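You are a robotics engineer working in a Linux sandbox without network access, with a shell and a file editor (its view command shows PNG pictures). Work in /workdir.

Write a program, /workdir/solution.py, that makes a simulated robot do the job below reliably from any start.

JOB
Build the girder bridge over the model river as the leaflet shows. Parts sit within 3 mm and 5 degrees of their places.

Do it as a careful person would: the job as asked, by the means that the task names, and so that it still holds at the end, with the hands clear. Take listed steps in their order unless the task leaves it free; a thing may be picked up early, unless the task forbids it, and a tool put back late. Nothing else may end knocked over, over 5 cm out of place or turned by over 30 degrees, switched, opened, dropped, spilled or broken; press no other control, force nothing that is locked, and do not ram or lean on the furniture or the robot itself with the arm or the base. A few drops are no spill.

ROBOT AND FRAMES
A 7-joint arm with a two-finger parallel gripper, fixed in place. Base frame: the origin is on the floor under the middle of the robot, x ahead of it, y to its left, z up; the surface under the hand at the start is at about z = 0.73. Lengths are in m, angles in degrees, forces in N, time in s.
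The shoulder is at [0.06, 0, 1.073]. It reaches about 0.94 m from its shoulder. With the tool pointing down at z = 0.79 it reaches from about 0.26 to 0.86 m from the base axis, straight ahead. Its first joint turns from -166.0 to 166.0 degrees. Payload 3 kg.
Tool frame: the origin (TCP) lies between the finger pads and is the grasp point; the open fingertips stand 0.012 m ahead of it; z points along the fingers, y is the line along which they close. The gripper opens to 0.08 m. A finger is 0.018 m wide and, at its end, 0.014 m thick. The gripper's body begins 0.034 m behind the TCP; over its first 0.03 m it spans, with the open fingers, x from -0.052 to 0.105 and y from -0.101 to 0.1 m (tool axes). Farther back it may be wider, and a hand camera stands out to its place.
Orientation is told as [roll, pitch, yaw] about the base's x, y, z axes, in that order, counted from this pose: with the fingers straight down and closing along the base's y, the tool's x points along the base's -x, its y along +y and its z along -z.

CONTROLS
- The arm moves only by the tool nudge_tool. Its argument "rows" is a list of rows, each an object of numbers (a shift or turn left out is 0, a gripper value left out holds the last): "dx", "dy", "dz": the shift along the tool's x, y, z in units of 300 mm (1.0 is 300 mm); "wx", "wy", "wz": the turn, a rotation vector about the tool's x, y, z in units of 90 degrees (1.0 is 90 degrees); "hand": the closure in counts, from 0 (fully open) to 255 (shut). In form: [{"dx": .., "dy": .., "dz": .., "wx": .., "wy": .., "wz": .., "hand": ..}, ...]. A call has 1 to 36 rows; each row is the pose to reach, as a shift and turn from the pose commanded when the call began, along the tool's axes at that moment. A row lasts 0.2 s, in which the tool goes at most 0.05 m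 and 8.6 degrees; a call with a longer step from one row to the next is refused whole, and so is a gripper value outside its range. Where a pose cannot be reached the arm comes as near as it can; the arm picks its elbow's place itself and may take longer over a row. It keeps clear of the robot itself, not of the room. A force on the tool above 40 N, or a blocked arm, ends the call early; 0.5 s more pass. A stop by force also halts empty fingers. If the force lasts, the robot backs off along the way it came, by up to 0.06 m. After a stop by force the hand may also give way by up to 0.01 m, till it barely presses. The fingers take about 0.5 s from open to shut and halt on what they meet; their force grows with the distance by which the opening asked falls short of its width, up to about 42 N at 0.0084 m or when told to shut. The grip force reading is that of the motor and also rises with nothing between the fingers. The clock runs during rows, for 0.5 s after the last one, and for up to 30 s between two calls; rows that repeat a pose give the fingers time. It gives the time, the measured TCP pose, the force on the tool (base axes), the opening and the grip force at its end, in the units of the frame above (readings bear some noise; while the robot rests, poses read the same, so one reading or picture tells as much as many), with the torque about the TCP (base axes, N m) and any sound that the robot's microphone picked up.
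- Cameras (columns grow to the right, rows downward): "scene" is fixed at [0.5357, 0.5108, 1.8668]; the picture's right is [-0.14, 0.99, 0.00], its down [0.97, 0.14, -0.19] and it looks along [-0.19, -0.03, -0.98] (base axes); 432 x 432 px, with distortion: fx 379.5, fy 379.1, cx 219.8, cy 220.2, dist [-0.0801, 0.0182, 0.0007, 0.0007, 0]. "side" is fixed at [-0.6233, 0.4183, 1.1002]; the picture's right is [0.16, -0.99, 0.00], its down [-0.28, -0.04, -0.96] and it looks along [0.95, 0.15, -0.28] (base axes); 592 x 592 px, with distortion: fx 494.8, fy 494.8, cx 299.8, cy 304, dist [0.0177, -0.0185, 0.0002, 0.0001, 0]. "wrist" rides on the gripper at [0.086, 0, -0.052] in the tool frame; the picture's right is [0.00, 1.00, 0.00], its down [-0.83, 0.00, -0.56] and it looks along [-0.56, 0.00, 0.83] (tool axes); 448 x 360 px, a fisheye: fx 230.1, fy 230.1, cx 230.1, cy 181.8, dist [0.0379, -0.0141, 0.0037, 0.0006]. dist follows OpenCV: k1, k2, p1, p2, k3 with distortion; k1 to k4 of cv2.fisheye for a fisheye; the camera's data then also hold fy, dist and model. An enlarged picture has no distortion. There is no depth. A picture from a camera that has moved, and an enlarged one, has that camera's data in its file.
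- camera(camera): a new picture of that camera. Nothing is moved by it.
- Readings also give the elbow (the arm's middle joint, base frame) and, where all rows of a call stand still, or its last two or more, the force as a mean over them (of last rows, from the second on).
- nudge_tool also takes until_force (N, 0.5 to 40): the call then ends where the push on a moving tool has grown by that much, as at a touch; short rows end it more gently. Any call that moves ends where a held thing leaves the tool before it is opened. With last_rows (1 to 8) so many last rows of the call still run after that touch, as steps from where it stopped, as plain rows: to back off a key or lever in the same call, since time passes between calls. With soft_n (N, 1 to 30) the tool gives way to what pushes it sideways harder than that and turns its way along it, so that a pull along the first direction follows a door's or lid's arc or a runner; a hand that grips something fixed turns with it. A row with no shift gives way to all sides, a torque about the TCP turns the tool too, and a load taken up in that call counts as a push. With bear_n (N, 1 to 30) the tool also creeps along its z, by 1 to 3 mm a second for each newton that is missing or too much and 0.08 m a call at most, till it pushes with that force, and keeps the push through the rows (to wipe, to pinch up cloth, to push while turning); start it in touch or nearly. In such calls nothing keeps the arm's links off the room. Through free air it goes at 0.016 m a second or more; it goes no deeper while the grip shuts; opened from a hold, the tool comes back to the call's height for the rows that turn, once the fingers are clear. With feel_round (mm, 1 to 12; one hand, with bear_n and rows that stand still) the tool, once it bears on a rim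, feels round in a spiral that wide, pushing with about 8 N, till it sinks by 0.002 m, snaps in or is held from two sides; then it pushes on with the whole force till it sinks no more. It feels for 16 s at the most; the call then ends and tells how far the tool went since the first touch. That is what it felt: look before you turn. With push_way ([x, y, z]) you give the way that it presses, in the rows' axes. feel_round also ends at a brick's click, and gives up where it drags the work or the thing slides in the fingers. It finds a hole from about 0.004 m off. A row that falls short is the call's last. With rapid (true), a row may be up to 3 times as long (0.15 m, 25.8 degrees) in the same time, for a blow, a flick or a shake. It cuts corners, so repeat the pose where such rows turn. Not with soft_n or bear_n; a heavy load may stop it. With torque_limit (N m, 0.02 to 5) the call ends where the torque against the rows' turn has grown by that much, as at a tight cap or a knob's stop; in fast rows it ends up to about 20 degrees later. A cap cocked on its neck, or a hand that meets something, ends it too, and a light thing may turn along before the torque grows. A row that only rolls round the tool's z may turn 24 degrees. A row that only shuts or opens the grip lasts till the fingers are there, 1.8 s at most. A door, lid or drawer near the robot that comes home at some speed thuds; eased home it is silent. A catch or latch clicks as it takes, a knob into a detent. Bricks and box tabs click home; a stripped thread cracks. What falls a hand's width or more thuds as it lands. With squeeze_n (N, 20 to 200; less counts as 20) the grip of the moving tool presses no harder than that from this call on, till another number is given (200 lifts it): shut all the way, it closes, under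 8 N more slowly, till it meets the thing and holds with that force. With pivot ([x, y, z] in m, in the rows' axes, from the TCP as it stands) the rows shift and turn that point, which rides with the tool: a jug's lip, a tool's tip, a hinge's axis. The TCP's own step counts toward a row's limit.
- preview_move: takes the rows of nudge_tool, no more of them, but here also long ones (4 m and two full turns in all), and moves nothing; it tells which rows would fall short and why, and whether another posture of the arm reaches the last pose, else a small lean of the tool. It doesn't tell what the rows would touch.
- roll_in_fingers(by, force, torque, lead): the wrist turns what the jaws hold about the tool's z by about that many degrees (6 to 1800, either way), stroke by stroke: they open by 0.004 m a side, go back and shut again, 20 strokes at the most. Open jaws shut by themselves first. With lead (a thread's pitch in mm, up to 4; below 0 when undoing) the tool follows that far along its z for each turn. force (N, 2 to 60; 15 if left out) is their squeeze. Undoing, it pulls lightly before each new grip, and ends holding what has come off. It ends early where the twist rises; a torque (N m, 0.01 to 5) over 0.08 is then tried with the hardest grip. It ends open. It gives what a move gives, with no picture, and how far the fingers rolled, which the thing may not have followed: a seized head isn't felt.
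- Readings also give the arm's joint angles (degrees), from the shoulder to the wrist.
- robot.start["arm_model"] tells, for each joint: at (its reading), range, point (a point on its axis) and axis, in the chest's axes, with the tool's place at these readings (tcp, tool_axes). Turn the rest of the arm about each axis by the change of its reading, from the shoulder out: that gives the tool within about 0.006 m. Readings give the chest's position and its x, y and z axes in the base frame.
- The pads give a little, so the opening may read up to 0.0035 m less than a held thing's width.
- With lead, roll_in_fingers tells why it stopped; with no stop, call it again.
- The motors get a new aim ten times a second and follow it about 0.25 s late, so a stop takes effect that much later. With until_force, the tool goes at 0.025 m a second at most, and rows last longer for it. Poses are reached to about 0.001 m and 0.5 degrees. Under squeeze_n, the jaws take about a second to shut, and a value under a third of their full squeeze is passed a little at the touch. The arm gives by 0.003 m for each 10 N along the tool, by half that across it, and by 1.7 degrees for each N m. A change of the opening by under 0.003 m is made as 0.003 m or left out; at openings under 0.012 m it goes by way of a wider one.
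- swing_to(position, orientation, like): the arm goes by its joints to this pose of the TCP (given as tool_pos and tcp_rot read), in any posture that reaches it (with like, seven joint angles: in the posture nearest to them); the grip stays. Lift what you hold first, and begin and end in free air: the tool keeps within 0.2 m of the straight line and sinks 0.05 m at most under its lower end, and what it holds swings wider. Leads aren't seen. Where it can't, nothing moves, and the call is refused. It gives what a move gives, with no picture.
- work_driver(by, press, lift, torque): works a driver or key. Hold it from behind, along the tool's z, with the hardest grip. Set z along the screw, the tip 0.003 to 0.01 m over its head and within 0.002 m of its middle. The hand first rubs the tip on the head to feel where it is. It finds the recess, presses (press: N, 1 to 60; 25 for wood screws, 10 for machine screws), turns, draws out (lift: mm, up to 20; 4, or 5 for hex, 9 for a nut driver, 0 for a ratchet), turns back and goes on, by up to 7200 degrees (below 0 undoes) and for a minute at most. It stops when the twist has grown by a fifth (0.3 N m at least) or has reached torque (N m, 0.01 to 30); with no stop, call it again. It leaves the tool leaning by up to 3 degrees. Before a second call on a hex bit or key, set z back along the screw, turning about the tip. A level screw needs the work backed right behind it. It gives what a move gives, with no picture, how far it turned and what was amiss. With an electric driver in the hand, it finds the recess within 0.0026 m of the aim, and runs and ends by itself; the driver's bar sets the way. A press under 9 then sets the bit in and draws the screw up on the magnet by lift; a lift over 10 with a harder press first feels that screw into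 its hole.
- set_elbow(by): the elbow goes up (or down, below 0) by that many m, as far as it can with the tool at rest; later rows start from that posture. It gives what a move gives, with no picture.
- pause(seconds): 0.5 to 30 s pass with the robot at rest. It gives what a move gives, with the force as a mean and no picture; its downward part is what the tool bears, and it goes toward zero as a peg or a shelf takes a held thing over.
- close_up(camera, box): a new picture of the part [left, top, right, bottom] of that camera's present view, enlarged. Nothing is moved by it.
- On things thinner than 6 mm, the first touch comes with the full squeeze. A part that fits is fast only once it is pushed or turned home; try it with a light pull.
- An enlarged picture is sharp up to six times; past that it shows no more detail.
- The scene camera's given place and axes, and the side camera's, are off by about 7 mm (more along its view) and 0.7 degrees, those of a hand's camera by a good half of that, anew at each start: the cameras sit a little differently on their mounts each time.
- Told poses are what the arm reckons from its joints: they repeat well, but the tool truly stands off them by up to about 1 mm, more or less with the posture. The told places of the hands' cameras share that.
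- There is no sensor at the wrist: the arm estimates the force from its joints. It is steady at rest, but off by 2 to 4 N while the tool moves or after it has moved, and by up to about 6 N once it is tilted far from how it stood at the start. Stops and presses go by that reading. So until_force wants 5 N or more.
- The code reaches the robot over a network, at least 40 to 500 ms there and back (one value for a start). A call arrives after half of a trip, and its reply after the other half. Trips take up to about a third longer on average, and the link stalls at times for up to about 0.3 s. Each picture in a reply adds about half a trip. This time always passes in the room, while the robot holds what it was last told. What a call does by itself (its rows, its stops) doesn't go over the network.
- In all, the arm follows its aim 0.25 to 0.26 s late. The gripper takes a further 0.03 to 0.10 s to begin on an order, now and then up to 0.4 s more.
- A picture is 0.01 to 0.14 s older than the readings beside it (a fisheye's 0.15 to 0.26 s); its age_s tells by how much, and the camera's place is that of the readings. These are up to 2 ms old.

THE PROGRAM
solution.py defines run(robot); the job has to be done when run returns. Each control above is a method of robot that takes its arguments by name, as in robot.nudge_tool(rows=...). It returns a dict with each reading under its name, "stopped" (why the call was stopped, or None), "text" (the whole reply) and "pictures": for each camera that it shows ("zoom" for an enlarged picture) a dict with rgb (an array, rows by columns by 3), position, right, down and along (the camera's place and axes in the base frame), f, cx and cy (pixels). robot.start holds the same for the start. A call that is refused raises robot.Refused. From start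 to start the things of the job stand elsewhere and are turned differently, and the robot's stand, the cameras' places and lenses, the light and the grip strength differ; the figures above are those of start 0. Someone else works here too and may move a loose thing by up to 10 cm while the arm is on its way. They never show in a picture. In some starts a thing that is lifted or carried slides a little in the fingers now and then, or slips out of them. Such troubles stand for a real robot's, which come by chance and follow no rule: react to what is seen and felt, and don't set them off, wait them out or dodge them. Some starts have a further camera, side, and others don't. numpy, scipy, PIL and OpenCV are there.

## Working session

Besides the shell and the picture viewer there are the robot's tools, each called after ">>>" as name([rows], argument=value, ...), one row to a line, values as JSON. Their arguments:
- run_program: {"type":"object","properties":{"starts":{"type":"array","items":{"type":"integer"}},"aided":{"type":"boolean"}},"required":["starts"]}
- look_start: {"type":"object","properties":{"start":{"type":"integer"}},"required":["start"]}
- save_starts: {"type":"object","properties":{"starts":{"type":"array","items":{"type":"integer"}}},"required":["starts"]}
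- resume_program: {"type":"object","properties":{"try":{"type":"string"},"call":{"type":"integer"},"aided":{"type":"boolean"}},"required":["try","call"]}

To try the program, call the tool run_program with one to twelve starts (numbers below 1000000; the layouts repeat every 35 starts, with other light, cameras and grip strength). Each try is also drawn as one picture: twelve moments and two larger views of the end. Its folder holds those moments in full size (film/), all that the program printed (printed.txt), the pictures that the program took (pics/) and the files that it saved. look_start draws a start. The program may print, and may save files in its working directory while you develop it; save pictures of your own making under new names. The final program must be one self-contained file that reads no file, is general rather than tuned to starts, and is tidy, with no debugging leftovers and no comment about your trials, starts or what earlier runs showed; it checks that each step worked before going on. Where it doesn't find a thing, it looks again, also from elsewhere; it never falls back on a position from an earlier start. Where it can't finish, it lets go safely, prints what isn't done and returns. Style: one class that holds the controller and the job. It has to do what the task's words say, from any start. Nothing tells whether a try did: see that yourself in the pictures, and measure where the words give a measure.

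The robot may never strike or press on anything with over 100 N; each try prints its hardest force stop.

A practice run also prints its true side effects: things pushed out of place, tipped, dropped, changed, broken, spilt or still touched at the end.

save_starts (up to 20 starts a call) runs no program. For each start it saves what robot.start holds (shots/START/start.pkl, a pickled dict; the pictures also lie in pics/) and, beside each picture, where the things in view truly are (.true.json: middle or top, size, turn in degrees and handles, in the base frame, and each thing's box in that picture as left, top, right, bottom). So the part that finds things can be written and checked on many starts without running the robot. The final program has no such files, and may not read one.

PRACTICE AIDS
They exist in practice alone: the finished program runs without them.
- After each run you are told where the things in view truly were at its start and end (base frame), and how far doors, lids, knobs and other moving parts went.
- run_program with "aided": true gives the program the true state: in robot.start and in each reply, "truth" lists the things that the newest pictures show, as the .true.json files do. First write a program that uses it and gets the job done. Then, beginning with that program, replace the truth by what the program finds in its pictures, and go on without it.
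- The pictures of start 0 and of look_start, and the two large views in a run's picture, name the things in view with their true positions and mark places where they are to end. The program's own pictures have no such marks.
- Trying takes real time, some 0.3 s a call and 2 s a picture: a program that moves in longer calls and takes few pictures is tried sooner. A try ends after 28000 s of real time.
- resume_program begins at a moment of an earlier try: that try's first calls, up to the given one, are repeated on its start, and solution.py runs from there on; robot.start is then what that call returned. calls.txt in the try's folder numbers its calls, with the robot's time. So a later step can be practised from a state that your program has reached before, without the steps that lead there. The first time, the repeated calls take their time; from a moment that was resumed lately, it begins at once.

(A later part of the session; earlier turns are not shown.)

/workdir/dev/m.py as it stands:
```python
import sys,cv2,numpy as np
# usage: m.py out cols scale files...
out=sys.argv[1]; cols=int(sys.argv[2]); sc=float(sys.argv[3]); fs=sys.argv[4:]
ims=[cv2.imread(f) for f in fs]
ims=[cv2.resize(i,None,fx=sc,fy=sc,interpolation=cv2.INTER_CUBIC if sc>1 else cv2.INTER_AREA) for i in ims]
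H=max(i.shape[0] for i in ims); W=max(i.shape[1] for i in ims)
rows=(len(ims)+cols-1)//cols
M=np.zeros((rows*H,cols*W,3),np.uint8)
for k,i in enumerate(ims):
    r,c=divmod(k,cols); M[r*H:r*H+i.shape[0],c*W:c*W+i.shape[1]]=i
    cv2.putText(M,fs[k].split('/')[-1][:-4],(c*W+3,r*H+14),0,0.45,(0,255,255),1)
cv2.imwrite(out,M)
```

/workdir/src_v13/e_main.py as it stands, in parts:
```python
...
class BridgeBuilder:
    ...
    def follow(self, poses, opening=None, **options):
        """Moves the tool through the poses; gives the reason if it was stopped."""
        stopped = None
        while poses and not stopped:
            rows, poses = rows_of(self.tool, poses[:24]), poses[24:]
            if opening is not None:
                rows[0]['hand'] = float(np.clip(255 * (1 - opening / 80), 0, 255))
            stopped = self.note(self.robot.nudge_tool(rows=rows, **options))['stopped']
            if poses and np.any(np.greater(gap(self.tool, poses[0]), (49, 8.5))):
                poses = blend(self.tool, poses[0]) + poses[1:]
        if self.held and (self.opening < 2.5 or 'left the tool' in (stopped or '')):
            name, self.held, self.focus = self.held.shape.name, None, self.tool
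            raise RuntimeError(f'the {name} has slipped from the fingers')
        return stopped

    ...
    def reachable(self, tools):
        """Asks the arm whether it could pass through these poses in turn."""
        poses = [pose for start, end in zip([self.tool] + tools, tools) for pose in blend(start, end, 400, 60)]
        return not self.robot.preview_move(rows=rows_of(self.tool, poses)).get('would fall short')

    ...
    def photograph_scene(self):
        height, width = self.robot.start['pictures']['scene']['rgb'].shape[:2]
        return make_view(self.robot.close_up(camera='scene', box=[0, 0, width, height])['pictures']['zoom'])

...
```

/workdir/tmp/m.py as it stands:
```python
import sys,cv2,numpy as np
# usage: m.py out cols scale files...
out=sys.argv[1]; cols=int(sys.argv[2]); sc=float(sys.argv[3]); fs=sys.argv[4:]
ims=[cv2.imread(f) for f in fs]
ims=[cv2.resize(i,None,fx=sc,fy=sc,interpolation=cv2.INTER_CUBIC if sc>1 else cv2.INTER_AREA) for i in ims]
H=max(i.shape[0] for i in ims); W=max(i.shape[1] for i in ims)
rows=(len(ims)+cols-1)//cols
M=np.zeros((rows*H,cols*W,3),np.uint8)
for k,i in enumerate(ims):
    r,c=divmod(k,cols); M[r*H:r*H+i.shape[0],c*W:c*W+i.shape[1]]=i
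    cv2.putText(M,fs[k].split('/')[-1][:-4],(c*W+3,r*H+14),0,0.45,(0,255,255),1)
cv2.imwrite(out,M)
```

```bash
cd /workdir; cat src/c_vision.py
```

```text
# ---------------------------------------------------------------- seeing

OPPONENT = np.array([[0.33, 0.34, 0.33], [1.2, -1.2, 0], [0.5, 0.5, -1.0]], np.float32)

# Doubts: shifts along and turns about three axes.
ON_TABLE = (20, 20, 0.5, 0.1, 0.1, 10)
LYING = (10, 10, 3, 4, 4, 10)
FALLEN = (10, 10, 6, 8, 8, 10)
SLID = (3, 3, 0.5, 0.05, 0.05, 0.2)
IN_HAND = (1.5, 0.5, 1.5, 0.4, 1, 0.4)
UNMOVED = (1.5, 1.5, 1, 0.7, 0.7, 0.7)


def camera_of(picture):
    axes = Rotation.from_matrix(np.array([picture[k] for k in ('right', 'down', 'along')]).T).as_matrix()
    return frame(np.multiply(picture['position'], 1000), axes)


def make_view(picture, mount=np.eye(4)):
    """A pinhole picture with its camera (corrected by 'mount'), its colour slopes and its tints."""
    told = camera_of(picture)
    rgb = picture['rgb'].astype(np.float32)
    fine, soft = (cv2.GaussianBlur(rgb, (0, 0), sigma) for sigma in (0.7, 2.0))
    red, green, blue = np.log(fine + 8).transpose(2, 0, 1)
    tints = np.dstack([red - green, blue - green, green])
    wood = tints[(red - green > 0.05) & (red - green < 0.5) & (blue - green < -0.22)]
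    tints -= np.median(wood, axis=0) if len(wood) > 2000 else (0.18, -0.36, 4.8)
    return Record(told=told, camera=told @ mount, f=picture['f'], centre=np.array([picture['cx'], picture['cy']]),
                  size=len(rgb), light=soft + 14, tints=tints, hand=[],
                  du=cv2.Sobel(fine, -1, 1, 0) / 8, dv=cv2.Sobel(fine, -1, 0, 1) / 8)


def project(view, points):
    """Pixels and depths of points given in the base frame."""
    local = (points - view.camera[:3, 3]) @ view.camera[:3, :3]
    depth = np.maximum(local[..., 2], 1.0)
    return local[..., :2] / depth[..., None] * view.f + view.centre, depth


def sample(image, pixels):
    grid = pixels.reshape(len(pixels), -1, 2).astype(np.float32)
    values = cv2.remap(image, grid, None, cv2.INTER_LINEAR, borderMode=cv2.BORDER_CONSTANT)
    return values.reshape(pixels.shape[:-1] + image.shape[2:])


def hidden(points, eye, things):
    """Which points lie behind one of the things, (shape, pose) pairs, as seen from the eye."""
    covered = np.zeros(len(points), bool)
    for shape, pose in things:
        local, source = apply(inv(pose), points), apply(inv(pose), eye)
        rays = unit(local - source)
        to_middle = shape.middle - source
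        aside = np.linalg.norm(np.cross(rays, to_middle), axis=1)
        near = np.flatnonzero(~covered & (aside < np.linalg.norm(shape.high - shape.middle)))
        normals, bounds = shape.planes[..., :3].reshape(-1, 3), shape.planes[..., 3].ravel() - 0.08
        for some in np.array_split(near, len(near) * len(bounds) // 100000 + 1):
            rate = normals @ (source - local[some]).T + 1e-9
            reach = ((bounds[:, None] - normals @ local[some].T) / rate).reshape(len(shape.planes), 10, len(some))
            entering = rate.reshape(reach.shape) < 0
            enter, leave = np.where(entering, reach, 0).max(1), np.where(entering, 1, reach).min(1)
            covered[some] = (enter < leave).any(0)
    return covered


def in_sight(view, points, things):
    pixels, depth = project(view, points)
    seen = (depth > 20) & (pixels > 3).all(1) & (pixels < view.size - 4).all(1)
    seen[seen] = ~hidden(points[seen], view.camera[:3, 3], things + view.hand)
    return seen


def likeness(tints, tint):
    """1 where the colour lies in the tint's range, fading to 0 outside it."""
    low, high = np.array(tint, np.float32).T
    outside = np.maximum(np.maximum(low - tints, tints - high), 0)
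    return np.exp(-(outside ** 2).sum(-1) / 0.05 ** 2)


def evidence(contrast):
    return contrast ** 2 / (contrast ** 2 + 0.05 ** 2)


def find_edges(view, pixels, normals, spread):
    """Looks along the normals for edges; gives the likely offset to one, and the belief in it."""
    pitch = 0.5 if spread < 3 else 1.0
    count = int((2.5 * spread + 1) / pitch) + 1
    offsets = np.arange(-count, count + 1) * pitch
    lines = pixels[:, None] + offsets[:, None] * normals[:, None]
    du, dv, light = (sample(image, lines) for image in (view.du, view.dv, view.light))
    nu, nv = normals.T[..., None, None].astype(np.float32)
    across, along = du * nu + dv * nv, dv * nu - du * nv
    height = np.linalg.norm(across @ OPPONENT.T, axis=2)
    before, here, after = height[:, :-2], height[:, 1:-1], height[:, 2:]
    peak = (here > before) & (here >= after)
    place = offsets[1:-1] + peak * pitch * 0.5 * (before - after) / np.minimum(before + after - 2 * here, -1e-6)
    contrast = [np.linalg.norm(slope / (light + 1) @ OPPONENT.T, axis=2)[:, 1:-1] for slope in (across, along)]
    weight = peak * evidence(np.maximum(contrast[0] - contrast[1], 0)) * np.exp(-0.5 * (place / spread) ** 2)
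    total = weight.sum(1)
    return (weight ** 2 * place).sum(1) / ((weight ** 2).sum(1) + 1e-9), np.minimum(total, weight.max(1))


def visible_edges(view, shape, pose, others):
    points, ways = apply(pose, shape.points), shape.ways @ pose[:3, :3].T
    sideways = np.linalg.norm(np.cross(ways, unit(points - view.camera[:3, 3])), axis=1) > 0.2
    return np.flatnonzero(sideways & in_sight(view, points, [(shape, pose), *others]))


def edge_equations(view, points, ways, about, spread):
    """Pixel offsets of edge points, their weights, and how they change with a step of the
    thing (along the axes of the pose 'about') and with a step of the camera."""
    pixels, depth = project(view, points)
    normals = unit((project(view, points + 0.1 * ways)[0] - pixels) @ [[0, 1], [-1, 0]])
    width = np.clip(spread * view.f / np.median(depth), 1.0, 14.0)
    offsets, belief = find_edges(view, pixels, normals, width)
    lean = -((pixels - view.centre) * normals).sum(1, keepdims=True)
    slope = np.hstack([view.f * normals, lean]) / depth[:, None] @ view.camera[:3, :3].T
    rates = []
    for pose in (about, view.camera):
        twist = np.radians(np.cross(points - pose[:3, 3], slope))
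        rates.append(np.hstack([slope @ pose[:3, :3], twist @ pose[:3, :3]]))
    return offsets, belief, width, np.hstack([rates[0], -rates[1]])


def fit(shape, pose, views, doubt, spread=3.0, axes=None, others=(), mount_doubt=None):
    """Moves a shape until its edges lie on those of the pictures.

    'pose' is where it is expected and 'doubt' by how much that may be off (three shifts and
    three turns along 'axes', the base's if left out). 'spread' is how far to look for the
    edges. With 'mount_doubt', the camera's place on the hand is corrected in the same fit.
    The result's match tells how well its edges show on average, and its support how much
    more they show in sum than edges would by chance.
    """
    about = frame(apply(pose, shape.middle)) if axes is None else axes
    mount = inv(views[0].told) @ views[0].camera
    stiffness = np.r_[doubt, mount_doubt if mount_doubt else [1e-6] * 6] ** -2.0
    state = np.zeros(12)
    spreads = np.r_[np.geomspace(spread, 0.3, max(2, int(2.5 * np.log2(spread / 0.3)))), 0.3, 0.3]
    for turn_number, spread in enumerate(spreads):
        moved = about @ pose_of(state[:6])
        now = moved @ inv(about) @ pose
        if turn_number in (0, len(spreads) // 2):
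            chosen = [visible_edges(view, shape, now, others) for view in views]
        matrix, vector, beliefs = np.diag(stiffness), -stiffness * state, [np.zeros(0)]
        for view, index in zip(views, chosen):
            if mount_doubt:
                view.camera = view.told @ mount @ pose_of(state[6:])
            if len(index):
                offsets, belief, width, rates = edge_equations(
                    view, apply(now, shape.points[index]), shape.ways[index] @ now[:3, :3].T,
                    frame(moved[:3, 3], about[:3, :3]), spread)
                weights = belief * min(1, 80 / len(index)) / (0.25 + 0.15 * width ** 2)
                matrix += rates.T * weights @ rates
                vector += rates.T @ (weights * offsets)
                beliefs.append(belief)
        state += np.linalg.solve(matrix, vector)
    beliefs = np.concatenate(beliefs)
    return Record(shape=shape, pose=about @ pose_of(state[:6]) @ inv(about) @ pose, count=len(beliefs),
                  match=beliefs.sum() / (len(beliefs) + 1), support=(beliefs - 0.25).sum() / len(shape.points),
                  mount=mount @ pose_of(state[6:]))


def top_and_ring(shape, pose):
    """Points on the coloured faces that look up, and points in a ring just around them."""
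    top = shape.skin[shape.normals @ pose[2, :3] > 0.4]
    up = (abs(pose[2, :3]) / (shape.high - shape.low)).argmax()
    shares = np.array([s for s in product(np.linspace(-1, 1, 5), repeat=3) if s[up] == 0 and max(np.abs(s)) == 1])
    ring = shape.middle + shares * (shape.high - shape.middle + 6)
    ring[:, up] = top[:, up].mean() if len(top) else 0
    return apply(pose, top), apply(pose, ring)


def colour_match(view, shape, pose, others=()):
    """How well the shape's tint shows on it and not around it, where no other thing accounts for it."""
    eye, alike, total = view.camera[:3, 3], [thing for thing in others if thing[0].tint is shape.tint], 0
    for points, sign in zip(top_and_ring(shape, pose), (1, -0.6)):
        points = points[in_sight(view, points, [(shape, pose), *others])]
        if len(points):
            pixels = project(view, points)[0]
            # Wood in a glare looks as pale as the palest parts.
            glare = (sample(view.light, pixels)[:, 1] > 260) & (sign < 0)
            weights = 1 - 0.8 * (glare | hidden(3 * points - 2 * eye, eye, alike))
            total += sign * np.mean(weights * likeness(sample(view.tints, pixels), shape.tint))
    return total


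def best_fit(shape, starts, views, doubt, spreads=(2,), axes=None, others=()):
    """The best of the fits from several starts, of which the first is the expected pose.

    Its score tells how well its edges and its colour show; its merit, by which rival fits
    are ranked, also counts how many edges it accounts for.
    """
    results = [fit(shape, start, views, doubt, spread, axes, others) for start, spread in product(starts, spreads)]
    for result in results:
        result.colour = np.mean([colour_match(view, shape, result.pose, others) for view in views])
        result.score = result.match * result.colour
        result.merit = result.support / len(views) * (0.3 + max(result.colour, 0))
    return max(results, key=lambda result: result.merit * (1 - 0.008 * sum(gap(result.pose, starts[0]))))


def end_face_match(view, pose):
    """Whether the face of a railing's near end would show at this pose, and how nearly in one colour."""
    eye = apply(inv(pose), view.camera[:3, 3])
    face = np.array([*product([np.sign(eye[0]) * RAILING.high[0]], (-1, 1), (11.5, 13, 14.5, 19, 25, 31, 36))])
    tints = sample(view.tints, project(view, apply(pose, face))[0][None])[0]
    unlike = np.minimum(abs(tints - np.median(tints, axis=0)).sum(1) / 0.3, 1).mean()
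    return (heading((abs(eye) - RAILING.high)[[2, 0]]) > 10) * max(1 - 2.5 * unlike, 0.1)


def fit_held(shape, hold, tool, views, credit=lambda pose: 1):
    """The best fit of a part that was last seen at 'hold' in the tool's frame, and may have slid between the pads."""
    # Only the edges that run from pad to pad show such a slide well, so they count several times.
    telling = abs(shape.ways @ hold[1, :3]) > 0.9
    shape = with_edges(shape, np.repeat(np.arange(len(telling)), np.where(telling, 4, 1)))

    def tries(pose, *slides):
        return [fit(shape, tool @ shift(x, 0, z) @ turn(Y, pitch) @ pose, views, IN_HAND, 1.2, tool)
                for x, z, pitch in product(*slides)]

    def worth(result):
        slide, shown = sum(gap(tool, result.pose @ inv(hold))), min(result.count / (results[0].count + 1) + 0.2, 1)
        return max(result.match - 0.25, 0.01) * shown * (1 - 0.008 * slide) * credit(result.pose)

    results = tries(hold, (0, 4, -4), (0, 4), (0, 3, -3, 6, -6))
    if max(results, key=worth).match < 0.47:
        results += tries(hold, (0, 5, -5, 10, -10), (0, 4, 8), (0, 5, -5, 9, -9, 13, -13))
    results += tries(inv(tool) @ max(results, key=worth).pose, (0, 1.7, -1.7), (0, 1.5, -1.5), (0.5, -0.5))
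    return max(results, key=worth)


def swung(shape, pose, vector):
    """The pose turned about the middle of the shape's body."""
    middle = (shape.skin.min(0) + shape.skin.max(0)) / 2
    return pose @ frame(middle) @ turn(vector) @ frame(-middle)


def resting(shape, roll, pitch, height):
    """The pose of a shape that is rolled and pitched, with its lowest point at a height over the origin."""
    tipped = turn(Y, pitch) @ turn(X, roll)
    return shift(*-apply(tipped, shape.middle)[:2], height - apply(tipped, shape.vertices)[..., 2].min()) @ tipped


def plan_maps(view, grid, level):
    """The picture laid out on a level grid: edge evidence in eight directions, and the tints."""
    fine = cv2.resize(grid, None, fx=2, fy=2)
    pixels = project(view, np.dstack([fine, np.full(fine.shape[:2], level)]))[0].astype(np.float32)
    du, dv = (sample(slope / view.light @ OPPONENT.T, pixels) for slope in (view.du, view.dv))
    uu, uv, vv = ((a * b).sum(2) for a, b in ((du, du), (du, dv), (dv, dv)))
    east, north = (np.gradient(pixels, axis=k) for k in (1, 0))
    edges = []
    for angle in np.arange(8, dtype=np.float32) * np.pi / 8:
        u, v = unit(np.cos(angle) * east + np.sin(angle) * north).transpose(2, 0, 1)
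        along = u * u * uu + 2 * u * v * uv + v * v * vv
        contrast = np.maximum(np.sqrt(abs(uu + vv - along)) - np.sqrt(abs(along)), 0)
        edges.append(cv2.GaussianBlur(cv2.dilate(evidence(contrast), None), (0, 0), 1.0)[::2, ::2].copy())
    return edges, sample(view.tints, pixels[::2, ::2])


def sweep(shape, rest, grid, margin, layers_at, count):
    """Tries a resting shape at every heading and every inner place of a grid; gives the likeliest, with their votes."""
    points, ways = apply(rest, shape.points), shape.ways @ rest[:3, :3].T
    seen = ~hidden(points, np.array([0, 0, TABLE + 500]), [(shape, rest)]) & (abs(ways[:, 2]) < 0.6)
    choose = np.random.default_rng(0).permutation
    index = choose(np.flatnonzero(seen))[:80]
    top, ring = top_and_ring(shape, rest)
    top = choose(top)[:24]
    points, angles = np.vstack([points[index], top, ring]), heading(ways[index].T)
    weights = np.r_[[1 / len(index)] * len(index), [0.8 / max(len(top), 1)] * len(top), [-0.4 / len(ring)] * len(ring)]
    cell, size = grid[0, 1, 0] - grid[0, 0, 0], len(grid) - 2 * margin
    layers = [layers_at(level) for level in np.round(points[:, 2] / (4 * cell)) * 4 * cell]
    radius = np.linalg.norm(points[:, :2], axis=1).max()
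    best, best_yaw = np.zeros((2, size, size), np.float32)
    for yaw in np.arange(0, 180 if abs(rest[2, 2]) > 0.999 and not shape.middle[1] else 360, 115 * cell / radius):
        cells = np.round(apply(turn(Z, yaw), points)[:, :2] / cell).astype(int) + margin
        kinds = np.r_[np.round((angles + yaw) / 22.5).astype(int) % 8, [8] * (len(top) + len(ring))]
        total = np.zeros((size, size), np.float32)
        for (i, j), layer, kind, weight in zip(cells, layers, kinds, weights):
            cv2.scaleAdd(layer[kind][j:j + size, i:i + size], weight, total, total)
        best_yaw[total > best] = yaw
        np.maximum(best, total, out=best)
    found = []
    for _ in range(count):
        j, i = np.unravel_index(best.argmax(), best.shape)
        found.append((best[j, i], shift(*grid[j + margin, i + margin]) @ turn(Z, best_yaw[j, i]) @ rest))
        cv2.circle(best, (int(i), int(j)), 6, 0, -1)
    return found


def detect(views, shape, rests, centre, reach, cell=2.5, count=4, doubt=FALLEN, others=()):
    """Fits of the shape in pictures, the best first."""
    radius = max(np.linalg.norm(apply(rest, shape.vertices)[..., :2], axis=2).max() for rest in rests)
    margin = int((radius + 12) / cell) + 2
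    line = np.arange(-int(reach / cell) - margin, int(reach / cell) + margin + 1) * float(cell)
    grid = np.stack(np.meshgrid(centre[0] + line, centre[1] + line), axis=2)

    @cache
    def layers_at(level):
        edges, tints = zip(*[plan_maps(view, grid, level) for view in views])
        return [*np.mean(edges, axis=0), np.mean([likeness(tint, shape.tint) for tint in tints], axis=0)]

    guesses = [guess for rest in rests for guess in sweep(shape, rest, grid, margin, layers_at, count)]
    poses = []
    for vote, pose in sorted(guesses, key=lambda guess: -guess[0]):
        rivals = sum(np.linalg.norm(apply(pose, shape.middle) - apply(other, shape.middle)) < 25 for other in poses)
        if vote > 0.6 and rivals < 4 and len(poses) < 4 * count:
            poses.append(pose)
    results = [best_fit(shape, [pose], views, doubt, (0.6 * cell, 1.6 * cell), others=others) for pose in poses]
    results.sort(key=lambda result: -result.merit)
    return [one for k, one in enumerate(results) if all(max(gap(one.pose, better.pose)) > 3 for better in results[:k])]


def polish(found, views, others):
    """Tries a doubtful fit again, tilted and shifted a little."""
    if found.score > 0.48:
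        return found
    starts = [swung(found.shape, found.pose, vector) for vector in (0 * X, 14 * X, -14 * X, 3 * Y, -3 * Y)]
    aside = np.cross(Z, found.pose[:3, 0])
    starts += [frame(step) @ found.pose for step in (4 * Z, -4 * Z, 5 * aside, -5 * aside)]
    return best_fit(found.shape, starts, views, FALLEN, others=others)


def find_wall(view, board, side):
    """Where a wall meets the table beside a board (side: +1 or -1 along its x), or None."""
    best, wall = 0.45, None
    distances, along = np.arange(130, 600, 2.0), np.arange(-250, 151, 20.0)
    points = np.stack(np.broadcast_arrays(along[None] * -side, distances[:, None], 0.0), axis=2).reshape(-1, 3)
    for angle in range(-20, 21):
        axes = board @ turn(Z, angle - 90 * side)
        spots = apply(axes, points)
        seen = in_sight(view, spots, []).reshape(len(distances), -1)
        tints = sample(view.tints, project(view, spots)[0][None])[0]
        grey = (tints[:, 1] > 0.09).reshape(seen.shape) & seen
        for k in range(5, len(distances) - 40):
            beyond = grey[k:k + 40].sum() / (seen[k:k + 40].sum() + 30)
            step = (grey[k:k + 4].sum() - grey[k - 4:k].sum()) / (seen[k:k + 4].sum() + 5)
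            if beyond > 0.8 and step > best:
                best, wall = step, axes @ shift(0, distances[k] - 1, 0)
    return wall
```

```bash
cd /workdir; ls runs/051_start2020/pics | sed -n 7,400p | grep png | tr '\n' ' ' | cut -c1-1500; echo; cat runs/051_start2020/pics/$(ls runs/051_start2020/pics | grep json | sed -n 60p); awk '{print $1,$2,$4}' runs/051_start2020/calls.txt | sed -n '330,470p' | tr '\n' ';' | sed 's/nudge_tool/n/g; s/close_up/C/g; s/preview_move/p/g'; cat src/b_shapes.py | sed -n 60,158p
```

```text
001_zoom.png 003_zoom.png 006_zoom.png 007_zoom.png 011_zoom.png 014_zoom.png 018_zoom.png 022_zoom.png 026_zoom.png 027_zoom.png 031_zoom.png 034_zoom.png 035_zoom.png 041_zoom.png 043_zoom.png 051_zoom.png 053_zoom.png 060_zoom.png 064_zoom.png 069_zoom.png 071_zoom.png 079_zoom.png 082_zoom.png 088_zoom.png 091_zoom.png 097_zoom.png 099_zoom.png 1003_zoom.png 1006_zoom.png 1009_zoom.png 1012_zoom.png 1015_zoom.png 1018_zoom.png 1021_zoom.png 1024_zoom.png 1027_zoom.png 1030_zoom.png 1034_zoom.png 1037_zoom.png 1043_zoom.png 1046_zoom.png 104_zoom.png 1050_zoom.png 1054_zoom.png 1059_zoom.png 1062_zoom.png 1065_zoom.png 1068_zoom.png 106_zoom.png 1071_zoom.png 1074_zoom.png 1077_zoom.png 1080_zoom.png 1083_zoom.png 1086_zoom.png 1090_zoom.png 1093_zoom.png 1096_zoom.png 1099_zoom.png 1102_zoom.png 1105_zoom.png 1108_zoom.png 1111_zoom.png 1116_zoom.png 1119_zoom.png 1123_zoom.png 1127_zoom.png 1132_zoom.png 1135_zoom.png 1138_zoom.png 113_zoom.png 1141_zoom.png 1145_zoom.png 1148_zoom.png 1151_zoom.png 1154_zoom.png 1157_zoom.png 1160_zoom.png 1163_zoom.png 1166_zoom.png 1169_zoom.png 116_zoom.png 1172_zoom.png 1175_zoom.png 1178_zoom.png 1181_zoom.png 1184_zoom.png 1190_zoom.png 1193_zoom.png 1197_zoom.png 1201_zoom.png 1207_zoom.png 1210_zoom.png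 1213_zoom.png 1216_zoom.png 1219_zoom.png 121_zoom.png 1222_zoom.png 1225_zoom.png 1228_zoom.png 1231_zoom.png 1234_zoom.png 1237_zoom.png 1241_zoom.png 1244_zoom.png 1247_zoom.png 1250_zoom.png 1253_zoom.png 1256_zoom.png 1259_z

{"position": [0.4983, 0.3808, 1.0701], "right": [-0.6572, 0.7537, 0.0034], "down": [0.7341, 0.6391, 0.2296], "along": [0.1709, 0.1534, -0.9733], "f": 316.9, "cx": 224.0, "cy": 331.4, "age_s": 0.216}330 618.2 p;331 620.8 n;332 621.0 C;333 621.4 p;334 623.7 n;335 623.9 C;336 624.3 p;337 626.9 n;338 627.1 C;339 627.5 p;340 629.8 n;341 630.0 C;342 660.3 p;343 663.7 n;344 663.9 C;345 664.2 p;346 666.6 n;347 666.8 C;348 683.9 p;349 688.6 n;350 688.8 C;351 689.2 p;352 691.5 n;353 691.8 C;354 708.3 p;355 714.6 n;356 716.2 n;357 716.4 C;358 716.8 p;359 719.1 n;360 719.3 C;361 736.9 p;362 743.2 n;363 746.1 n;364 746.3 C;365 746.7 p;366 752.6 n;367 757.2 n;368 757.4 C;369 775.0 n;370 775.9 n;371 776.1 p;372 780.8 n;373 781.0 C;374 781.4 p;375 783.8 n;376 784.0 C;377 784.4 p;378 786.9 n;379 787.1 C;380 787.5 p;381 789.9 n;382 790.1 C;383 820.4 p;384 824.0 n;385 824.2 C;386 824.5 p;387 827.9 n;388 828.1 C;389 845.3 p;390 850.5 n;391 850.8 C;392 851.2 p;393 853.5 n;394 853.8 C;395 871.2 p;396 874.7 n;397 875.0 C;398 875.3 p;399 877.8 n;400 878.0 C;401 908.3 p;402 910.9 n;403 911.1 C;404 911.5 p;405 913.8 n;406 914.0 C;407 914.4 p;408 917.0 n;409 917.2 C;410 917.5 p;411 919.9 n;412 920.1 C;413 950.4 p;414 953.8 n;415 954.0 C;416 954.4 p;417 956.7 n;418 956.9 C;419 974.4 p;420 979.1 n;421 979.4 C;422 979.8 p;423 982.1 n;424 982.3 C;425 999.9 p;426 1005.5 n;427 1007.0 n;428 1008.0 set_elbow;429 1008.3 C;430 1008.6 p;431 1011.1 n;432 1011.4 C;433 1028.4 p;434 1033.9 n;435 1036.8 n;436 1037.1 C;437 1037.5 p;438 1043.4 n;439 1047.9 n;440 1048.1 C;441 1066.6 n;442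 1067.6 n;443 1067.8 p;444 1073.4 n;445 1074.9 n;446 1075.1 C;447 1075.5 p;448 1078.8 n;449 1079.1 C;450 1096.4 p;451 1101.6 n;452 1101.8 C;453 1102.2 p;454 1104.5 n;455 1104.8 C;456 1121.8 p;457 1125.0 n;458 1125.2 C;459 1125.5 p;460 1127.9 n;461 1128.1 C;462 1128.5 p;463 1131.0 n;464 1131.3 C;465 1131.6 p;466 1134.0 n;467 1134.2 C;468 1164.5 p;469 1168.1 n;470 1168.3 C;    for start, end in (edge for b in blocks for edge in edges_of(b)):
        length = np.linalg.norm(end - start)
        count = int(np.ceil(length / spacing)) + (length < 6) if length > 3 else 0
        points += [start + (end - start) * (k + 0.5) / count for k in range(count)]
        ways += [(end - start) / length] * count
    points, first = np.unique(np.round(points, 3), axis=0, return_index=True)
    ways = np.array(ways)[first]
    across = unit(np.cross(ways, (0.3, 0.5, 0.7)))
    filled = sum(inside(planes, points + 0.2 * (np.cos(a) * across + np.sin(a) * np.cross(ways, across)))
                 for a in np.arange(24) * np.pi / 12)
    crease = (abs(filled - 12) > 1) & (filled < 23)
    points, ways = list(points[crease]), list(ways[crease])
    for (x, z, radius), side, angle in product(holes, (1, -1), np.arange(12) * np.pi / 6):
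        points.append((side * x + radius * np.cos(angle), radius * np.sin(angle), z))
        ways.append((-np.sin(angle), np.cos(angle), 0))
    return np.array(points), np.array(ways)


def skin_points(blocks, planes, spacing):
    """Points on the bare faces of the blocks that carry the thing's colour, with their normals."""
    points, normals = [], []
    for b, axis, side in product([b for b in blocks if b.skin], range(3), (0, 1)):
        counts = np.ceil((b.high - b.low) / spacing).astype(int)
        for share in product(*[[side] if k == axis else (np.arange(n) + 0.5) / n for k, n in enumerate(counts)]):
            points.append(b.low + (b.high - b.low) * share)
            normals.append(np.eye(3)[axis] * (2 * side - 1))
    points, normals = np.array(points), np.array(normals)
    bare = ~inside(planes, points + 0.2 * normals)
    return points[bare], normals[bare]


def make_shape(name, blocks, tint, spacing=3.0, holes=()):
    """A solid that can also be recognised: by its edges and by its tint."""
    shape = make_solid(blocks)
    shape.name, shape.tint = name, tint
    shape.points, shape.ways = edge_points(blocks, shape.planes, spacing, holes)
    shape.skin, shape.normals = skin_points(blocks, shape.planes, 4 * spacing)
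    return shape


def with_edges(shape, index):
    """The shape with these of its edge points only."""
    return Record(**{**vars(shape), 'points': shape.points[index], 'ways': shape.ways[index]})


def assembly(things):
    """One shape for the edges of several (shape, pose) pairs that stand square to each other."""
    whole = Record(name='bridge', middle=np.zeros(3), low=np.full(3, -200), high=np.full(3, 200))
    whole.points = np.vstack([apply(pose, shape.points) for shape, pose in things])
    whole.ways = np.vstack([shape.ways @ pose[:3, :3].T for shape, pose in things])
    whole.planes = np.vstack([shape.planes * (1, 1, 1, -1) @ inv(pose) * (1, 1, 1, -1) for shape, pose in things])
    return whole


# A tint holds the ranges of log(red / green), log(blue / green) and log(green), less those of wood.
GREEN = (-1.0, -0.25), (-1.5, 0.0), (-1.5, 1.5)
RED = (0.4, 2.0), (-0.2, 0.4), (-2.0, 0.5)
BLUE = (-0.6, -0.26), (0.36, 0.9), (-1.8, 0.2)
GREY = (-0.34, -0.11), (0.18, 0.45), (-0.6, 2.0)
CREAM = (-0.3, -0.11), (0.07, 0.21), (-0.4, 2.0)
WOOD = (-0.08, 0.15), (-0.25, 0.12), (-1.0, 1.0)
DARK = (-0.1, 0.3), (-0.1, 0.35), (-3.0, -0.6)

# Each part lies along its x, is gripped across its y and has its lowest point at z = 0.
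BASE = make_shape('base', mirrored(
    block((60, 145), 65, (0, 15)), block(60, 65, (0, 15), skin=False),
    block((63.5, 68.5), 45.5, (15, 24), 1.8, False), block((101.5, 106.5), 45.5, (15, 24), 1.8, False),
    block((63.5, 106.5), (40.5, 45.5), (15, 24), 1.8, False)), GREEN, 6)
PIER = make_shape('pier', mirrored(
    block(40, 16.1, (0.5, 45.6)), block((10.2, 15.8), 2.8, (45.6, 54.2), skin=False)), GREY)
CAP = make_shape('cap', mirrored(
    block(45, 19, (0, 10)), block((22.5, 26.5), 14, (10, 17), 1.3), block((33.5, 37.5), 14, (10, 17), 1.3)),
    CREAM, holes=[(13, 10, 3.4)])
GIRDER = make_shape('girder', mirrored(
    block(115, 3, (6, 30)), block((104.5, 114), 3, (0, 6), -2), block(25.5, 3, (30, 38), 1.4),
    block((38.5, 89.5), 3, (30, 38), 1.4), block((102.5, 115), 3, (30, 38), 1.4)), RED)
BEAM = make_shape('cross beam', mirrored(
    block(26.5, 6, (0, 5)), block(36, 6, (5, 14)), block((33.5, 36), 6, (0, 5)),
    block((29.5, 36), 6, (14, 20), 1.3), block((36, 52), 6, (0, 20))), BLUE, holes=[(45, 20, 2.8)])
TRACK = make_shape('track', mirrored(
    block(115, 29, (5, 9), skin=False), block((102.5, 111.5), 22, (0, 5), -2, False),
    block(115, (16, 18), (12, 17.5), skin=False),
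    *[block((x - 4.5, x + 4.5), 27, (9, 12)) for x in range(0, 109, 18)]), DARK, 6)
RAILING = make_shape('railing', mirrored(
    block((94.2, 97.8), 1.8, (0, 10)), block(102, 3, (10, 16)), block(102, 2.5, (34, 38)), block(22, 2.5, (16, 34)),
    block((22, 98), 1.2, (24, 26.4)), *[block((x - 2, x + 2), 2, (16, 34)) for x in (48, 74, 99.6)]), GREY)
BEVELLED_RAILING = make_shape('railing', [
    block(102, 3.1, (10.25, 16), 0.25), block(102, 2.1, (16, 34), 0.25), block(102, 2.6, (34.25, 38), 0.25)], GREY, 0.8)
RAILING_ENDS = with_edges(BEVELLED_RAILING, abs(BEVELLED_RAILING.points[:, 0]) > 101)
BOARD = make_shape('board', [
    block(125, 155, (0, 8)), block(121, (149, 155), (8, 26)),
    *[block((x - 10, x + 10), (66, 82), (8, 19)) for x in (-96, 96)],
    *[block((x - 5, x + 5), (y - 3, y + 3), (8, 22)) for x in (-85, 85) for y in (109.5, 122.5)]], WOOD, 8)
LEAFLET = make_shape('leaflet', [block(210, (0, 297), (-2, 0))], GREY, 12)
LEAFLET_LEAN = shift(z=8) @ turn(X, 60)
WALL = make_solid([block(2000, (0, 500), (0, 2000))])
TABLE_TOP = make_solid([block(2000, 2000, (-500, 0))])
```

```bash
cd /workdir; ls runs/051_start2020/pics | grep png | sed 's/_zoom.png//' | sort -n | awk '$1>270 && $1<345' | tr '\n' ' '; cd runs/051_start2020/pics; python /workdir/dev/m.py /workdir/tmp/a.png 3 1 $(ls | grep zoom.png | sed 's/_zoom.png//' | sort -n | awk '$1>=290 && $1<345' | tail -12 | sed 's/$/_zoom.png/')
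```

```text
274 278 283 285 292 294 299 302 306 309 315 317 322 326 330 332 342 
```

View /workdir/tmp/a.png

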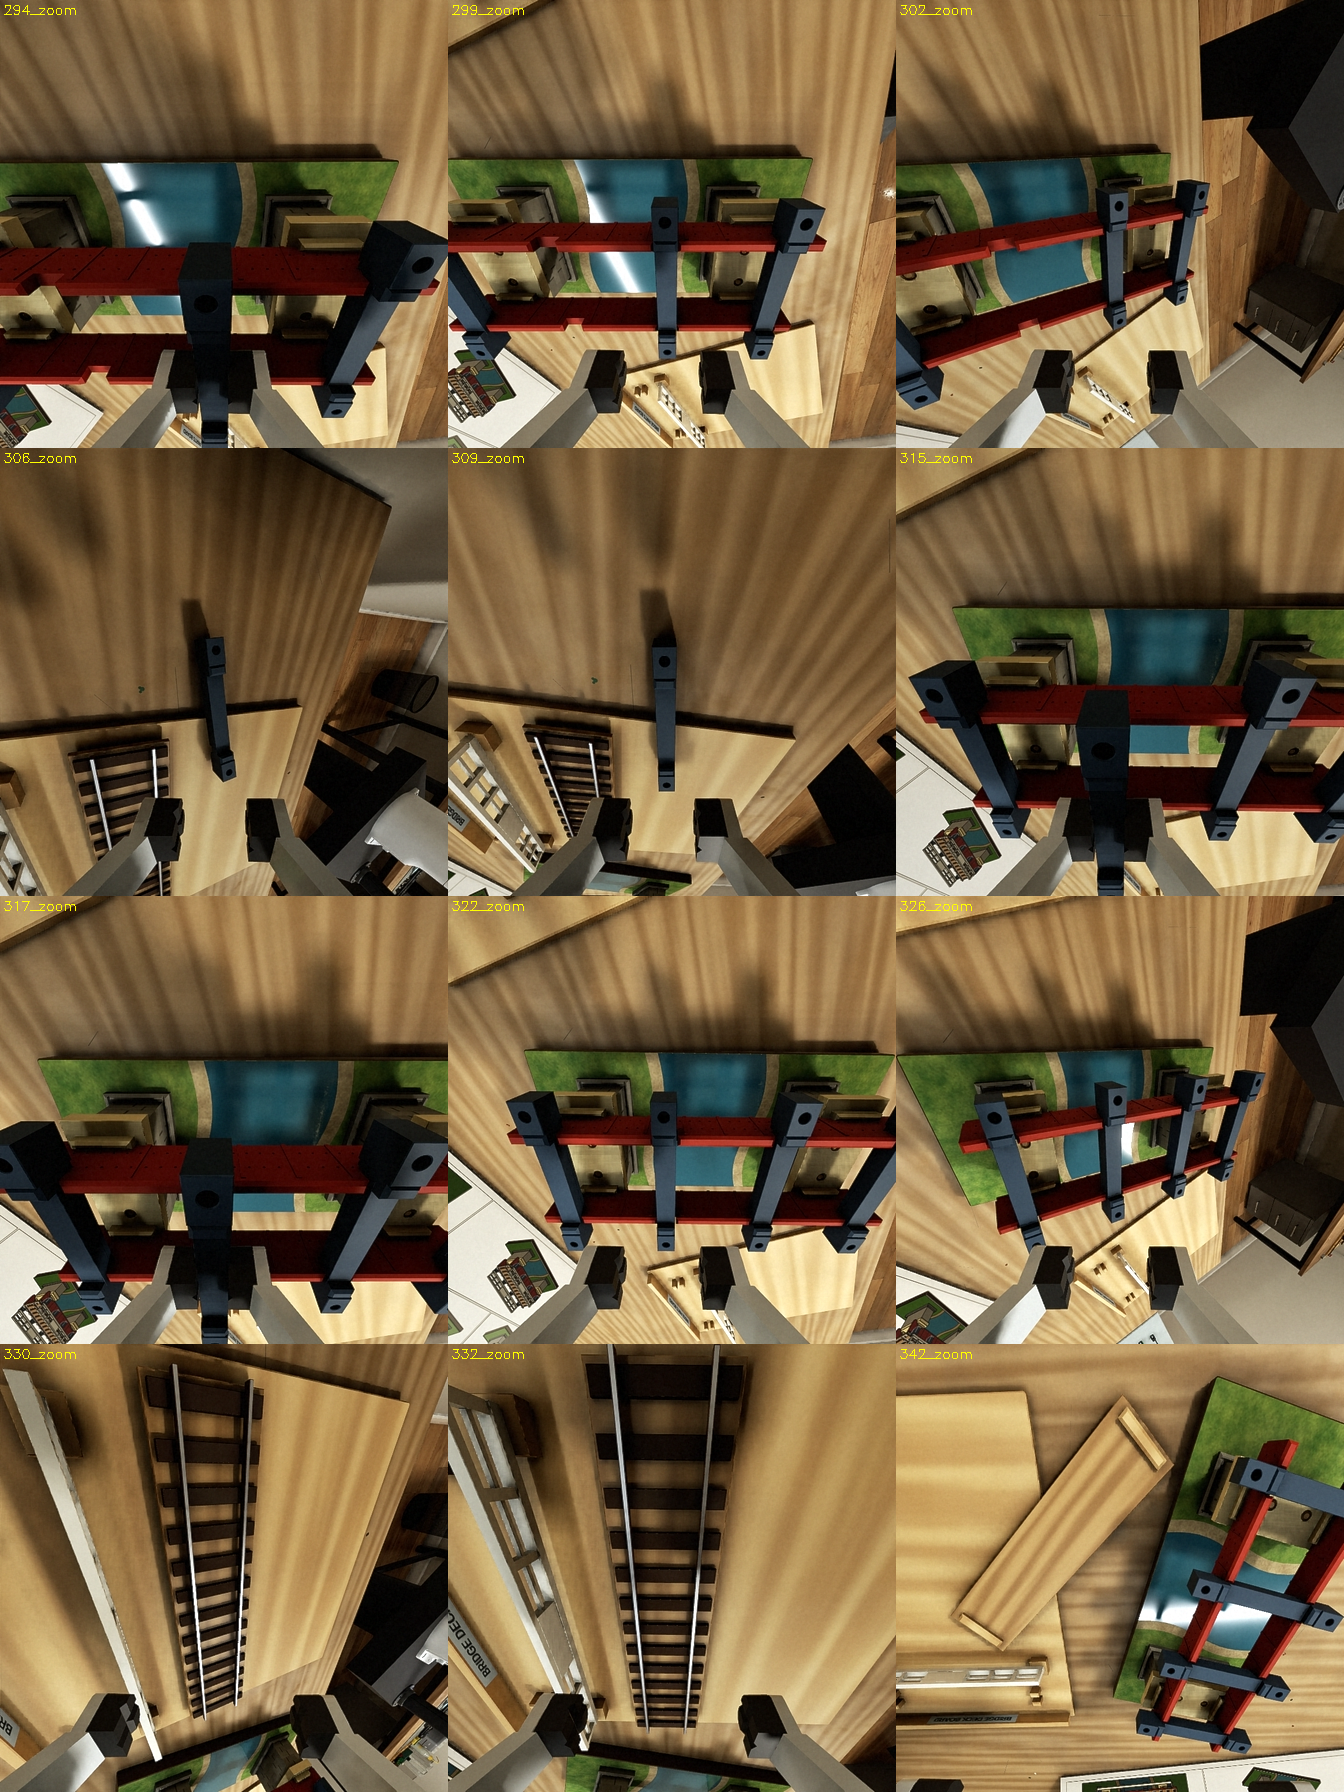

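```bash
cd /workdir/runs/051_start2027/pics; ls | grep zoom.png | sed 's/_zoom.png//' | sort -n | awk '$1>320' | tr '\n' ' ' | cut -c1-400; python /workdir/dev/m.py /workdir/tmp/a.png 3 1 $(ls | grep zoom.png | sed 's/_zoom.png//' | sort -n | awk '$1>=335' | head -9 | sed 's/$/_zoom.png/')
```

```text
323 327 329 339 342 345 348 354 357 360 363 368 371 377 380 384 388 391 394 398 400 407 408 410 411 414 417 420 423 425 431 434 437 440 445 448 451 454 460 463 467 470 473 476 479 482 488 491 494 497 502 505 508 511 517 521 525 528 531 534 537 540 546 549 552 555 560 563 566 569 575 578 582 585 588 591 594 597 602 606 609 612 617 620 623 626 631 635 639 642 645 648 651 654 659 662 665 668 674 677 
```

View /workdir/tmp/a.png

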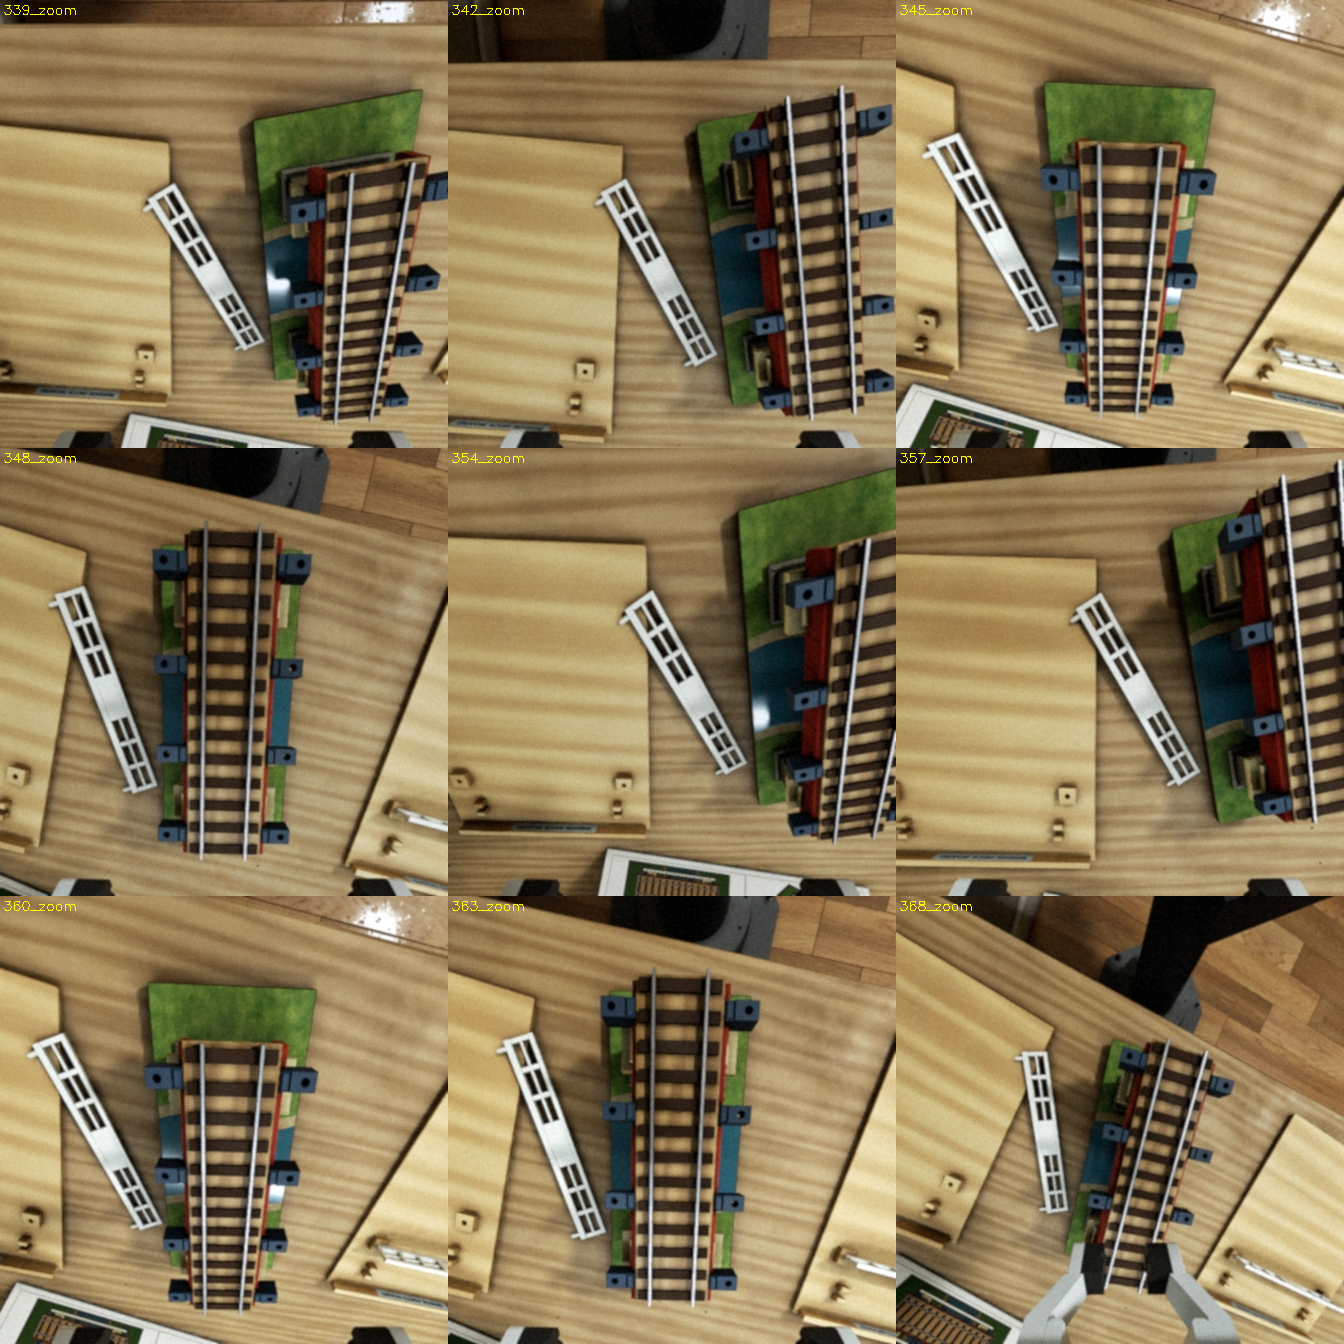

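>>> save_starts(starts=[2020,2027])

```text
shots/2020: start.pkl, pics/000_scene.true.json, pics/000_wrist.true.json, pics/000_side.true.json
shots/2027: start.pkl, pics/000_scene.true.json, pics/000_wrist.true.json, pics/000_side.true.json
```

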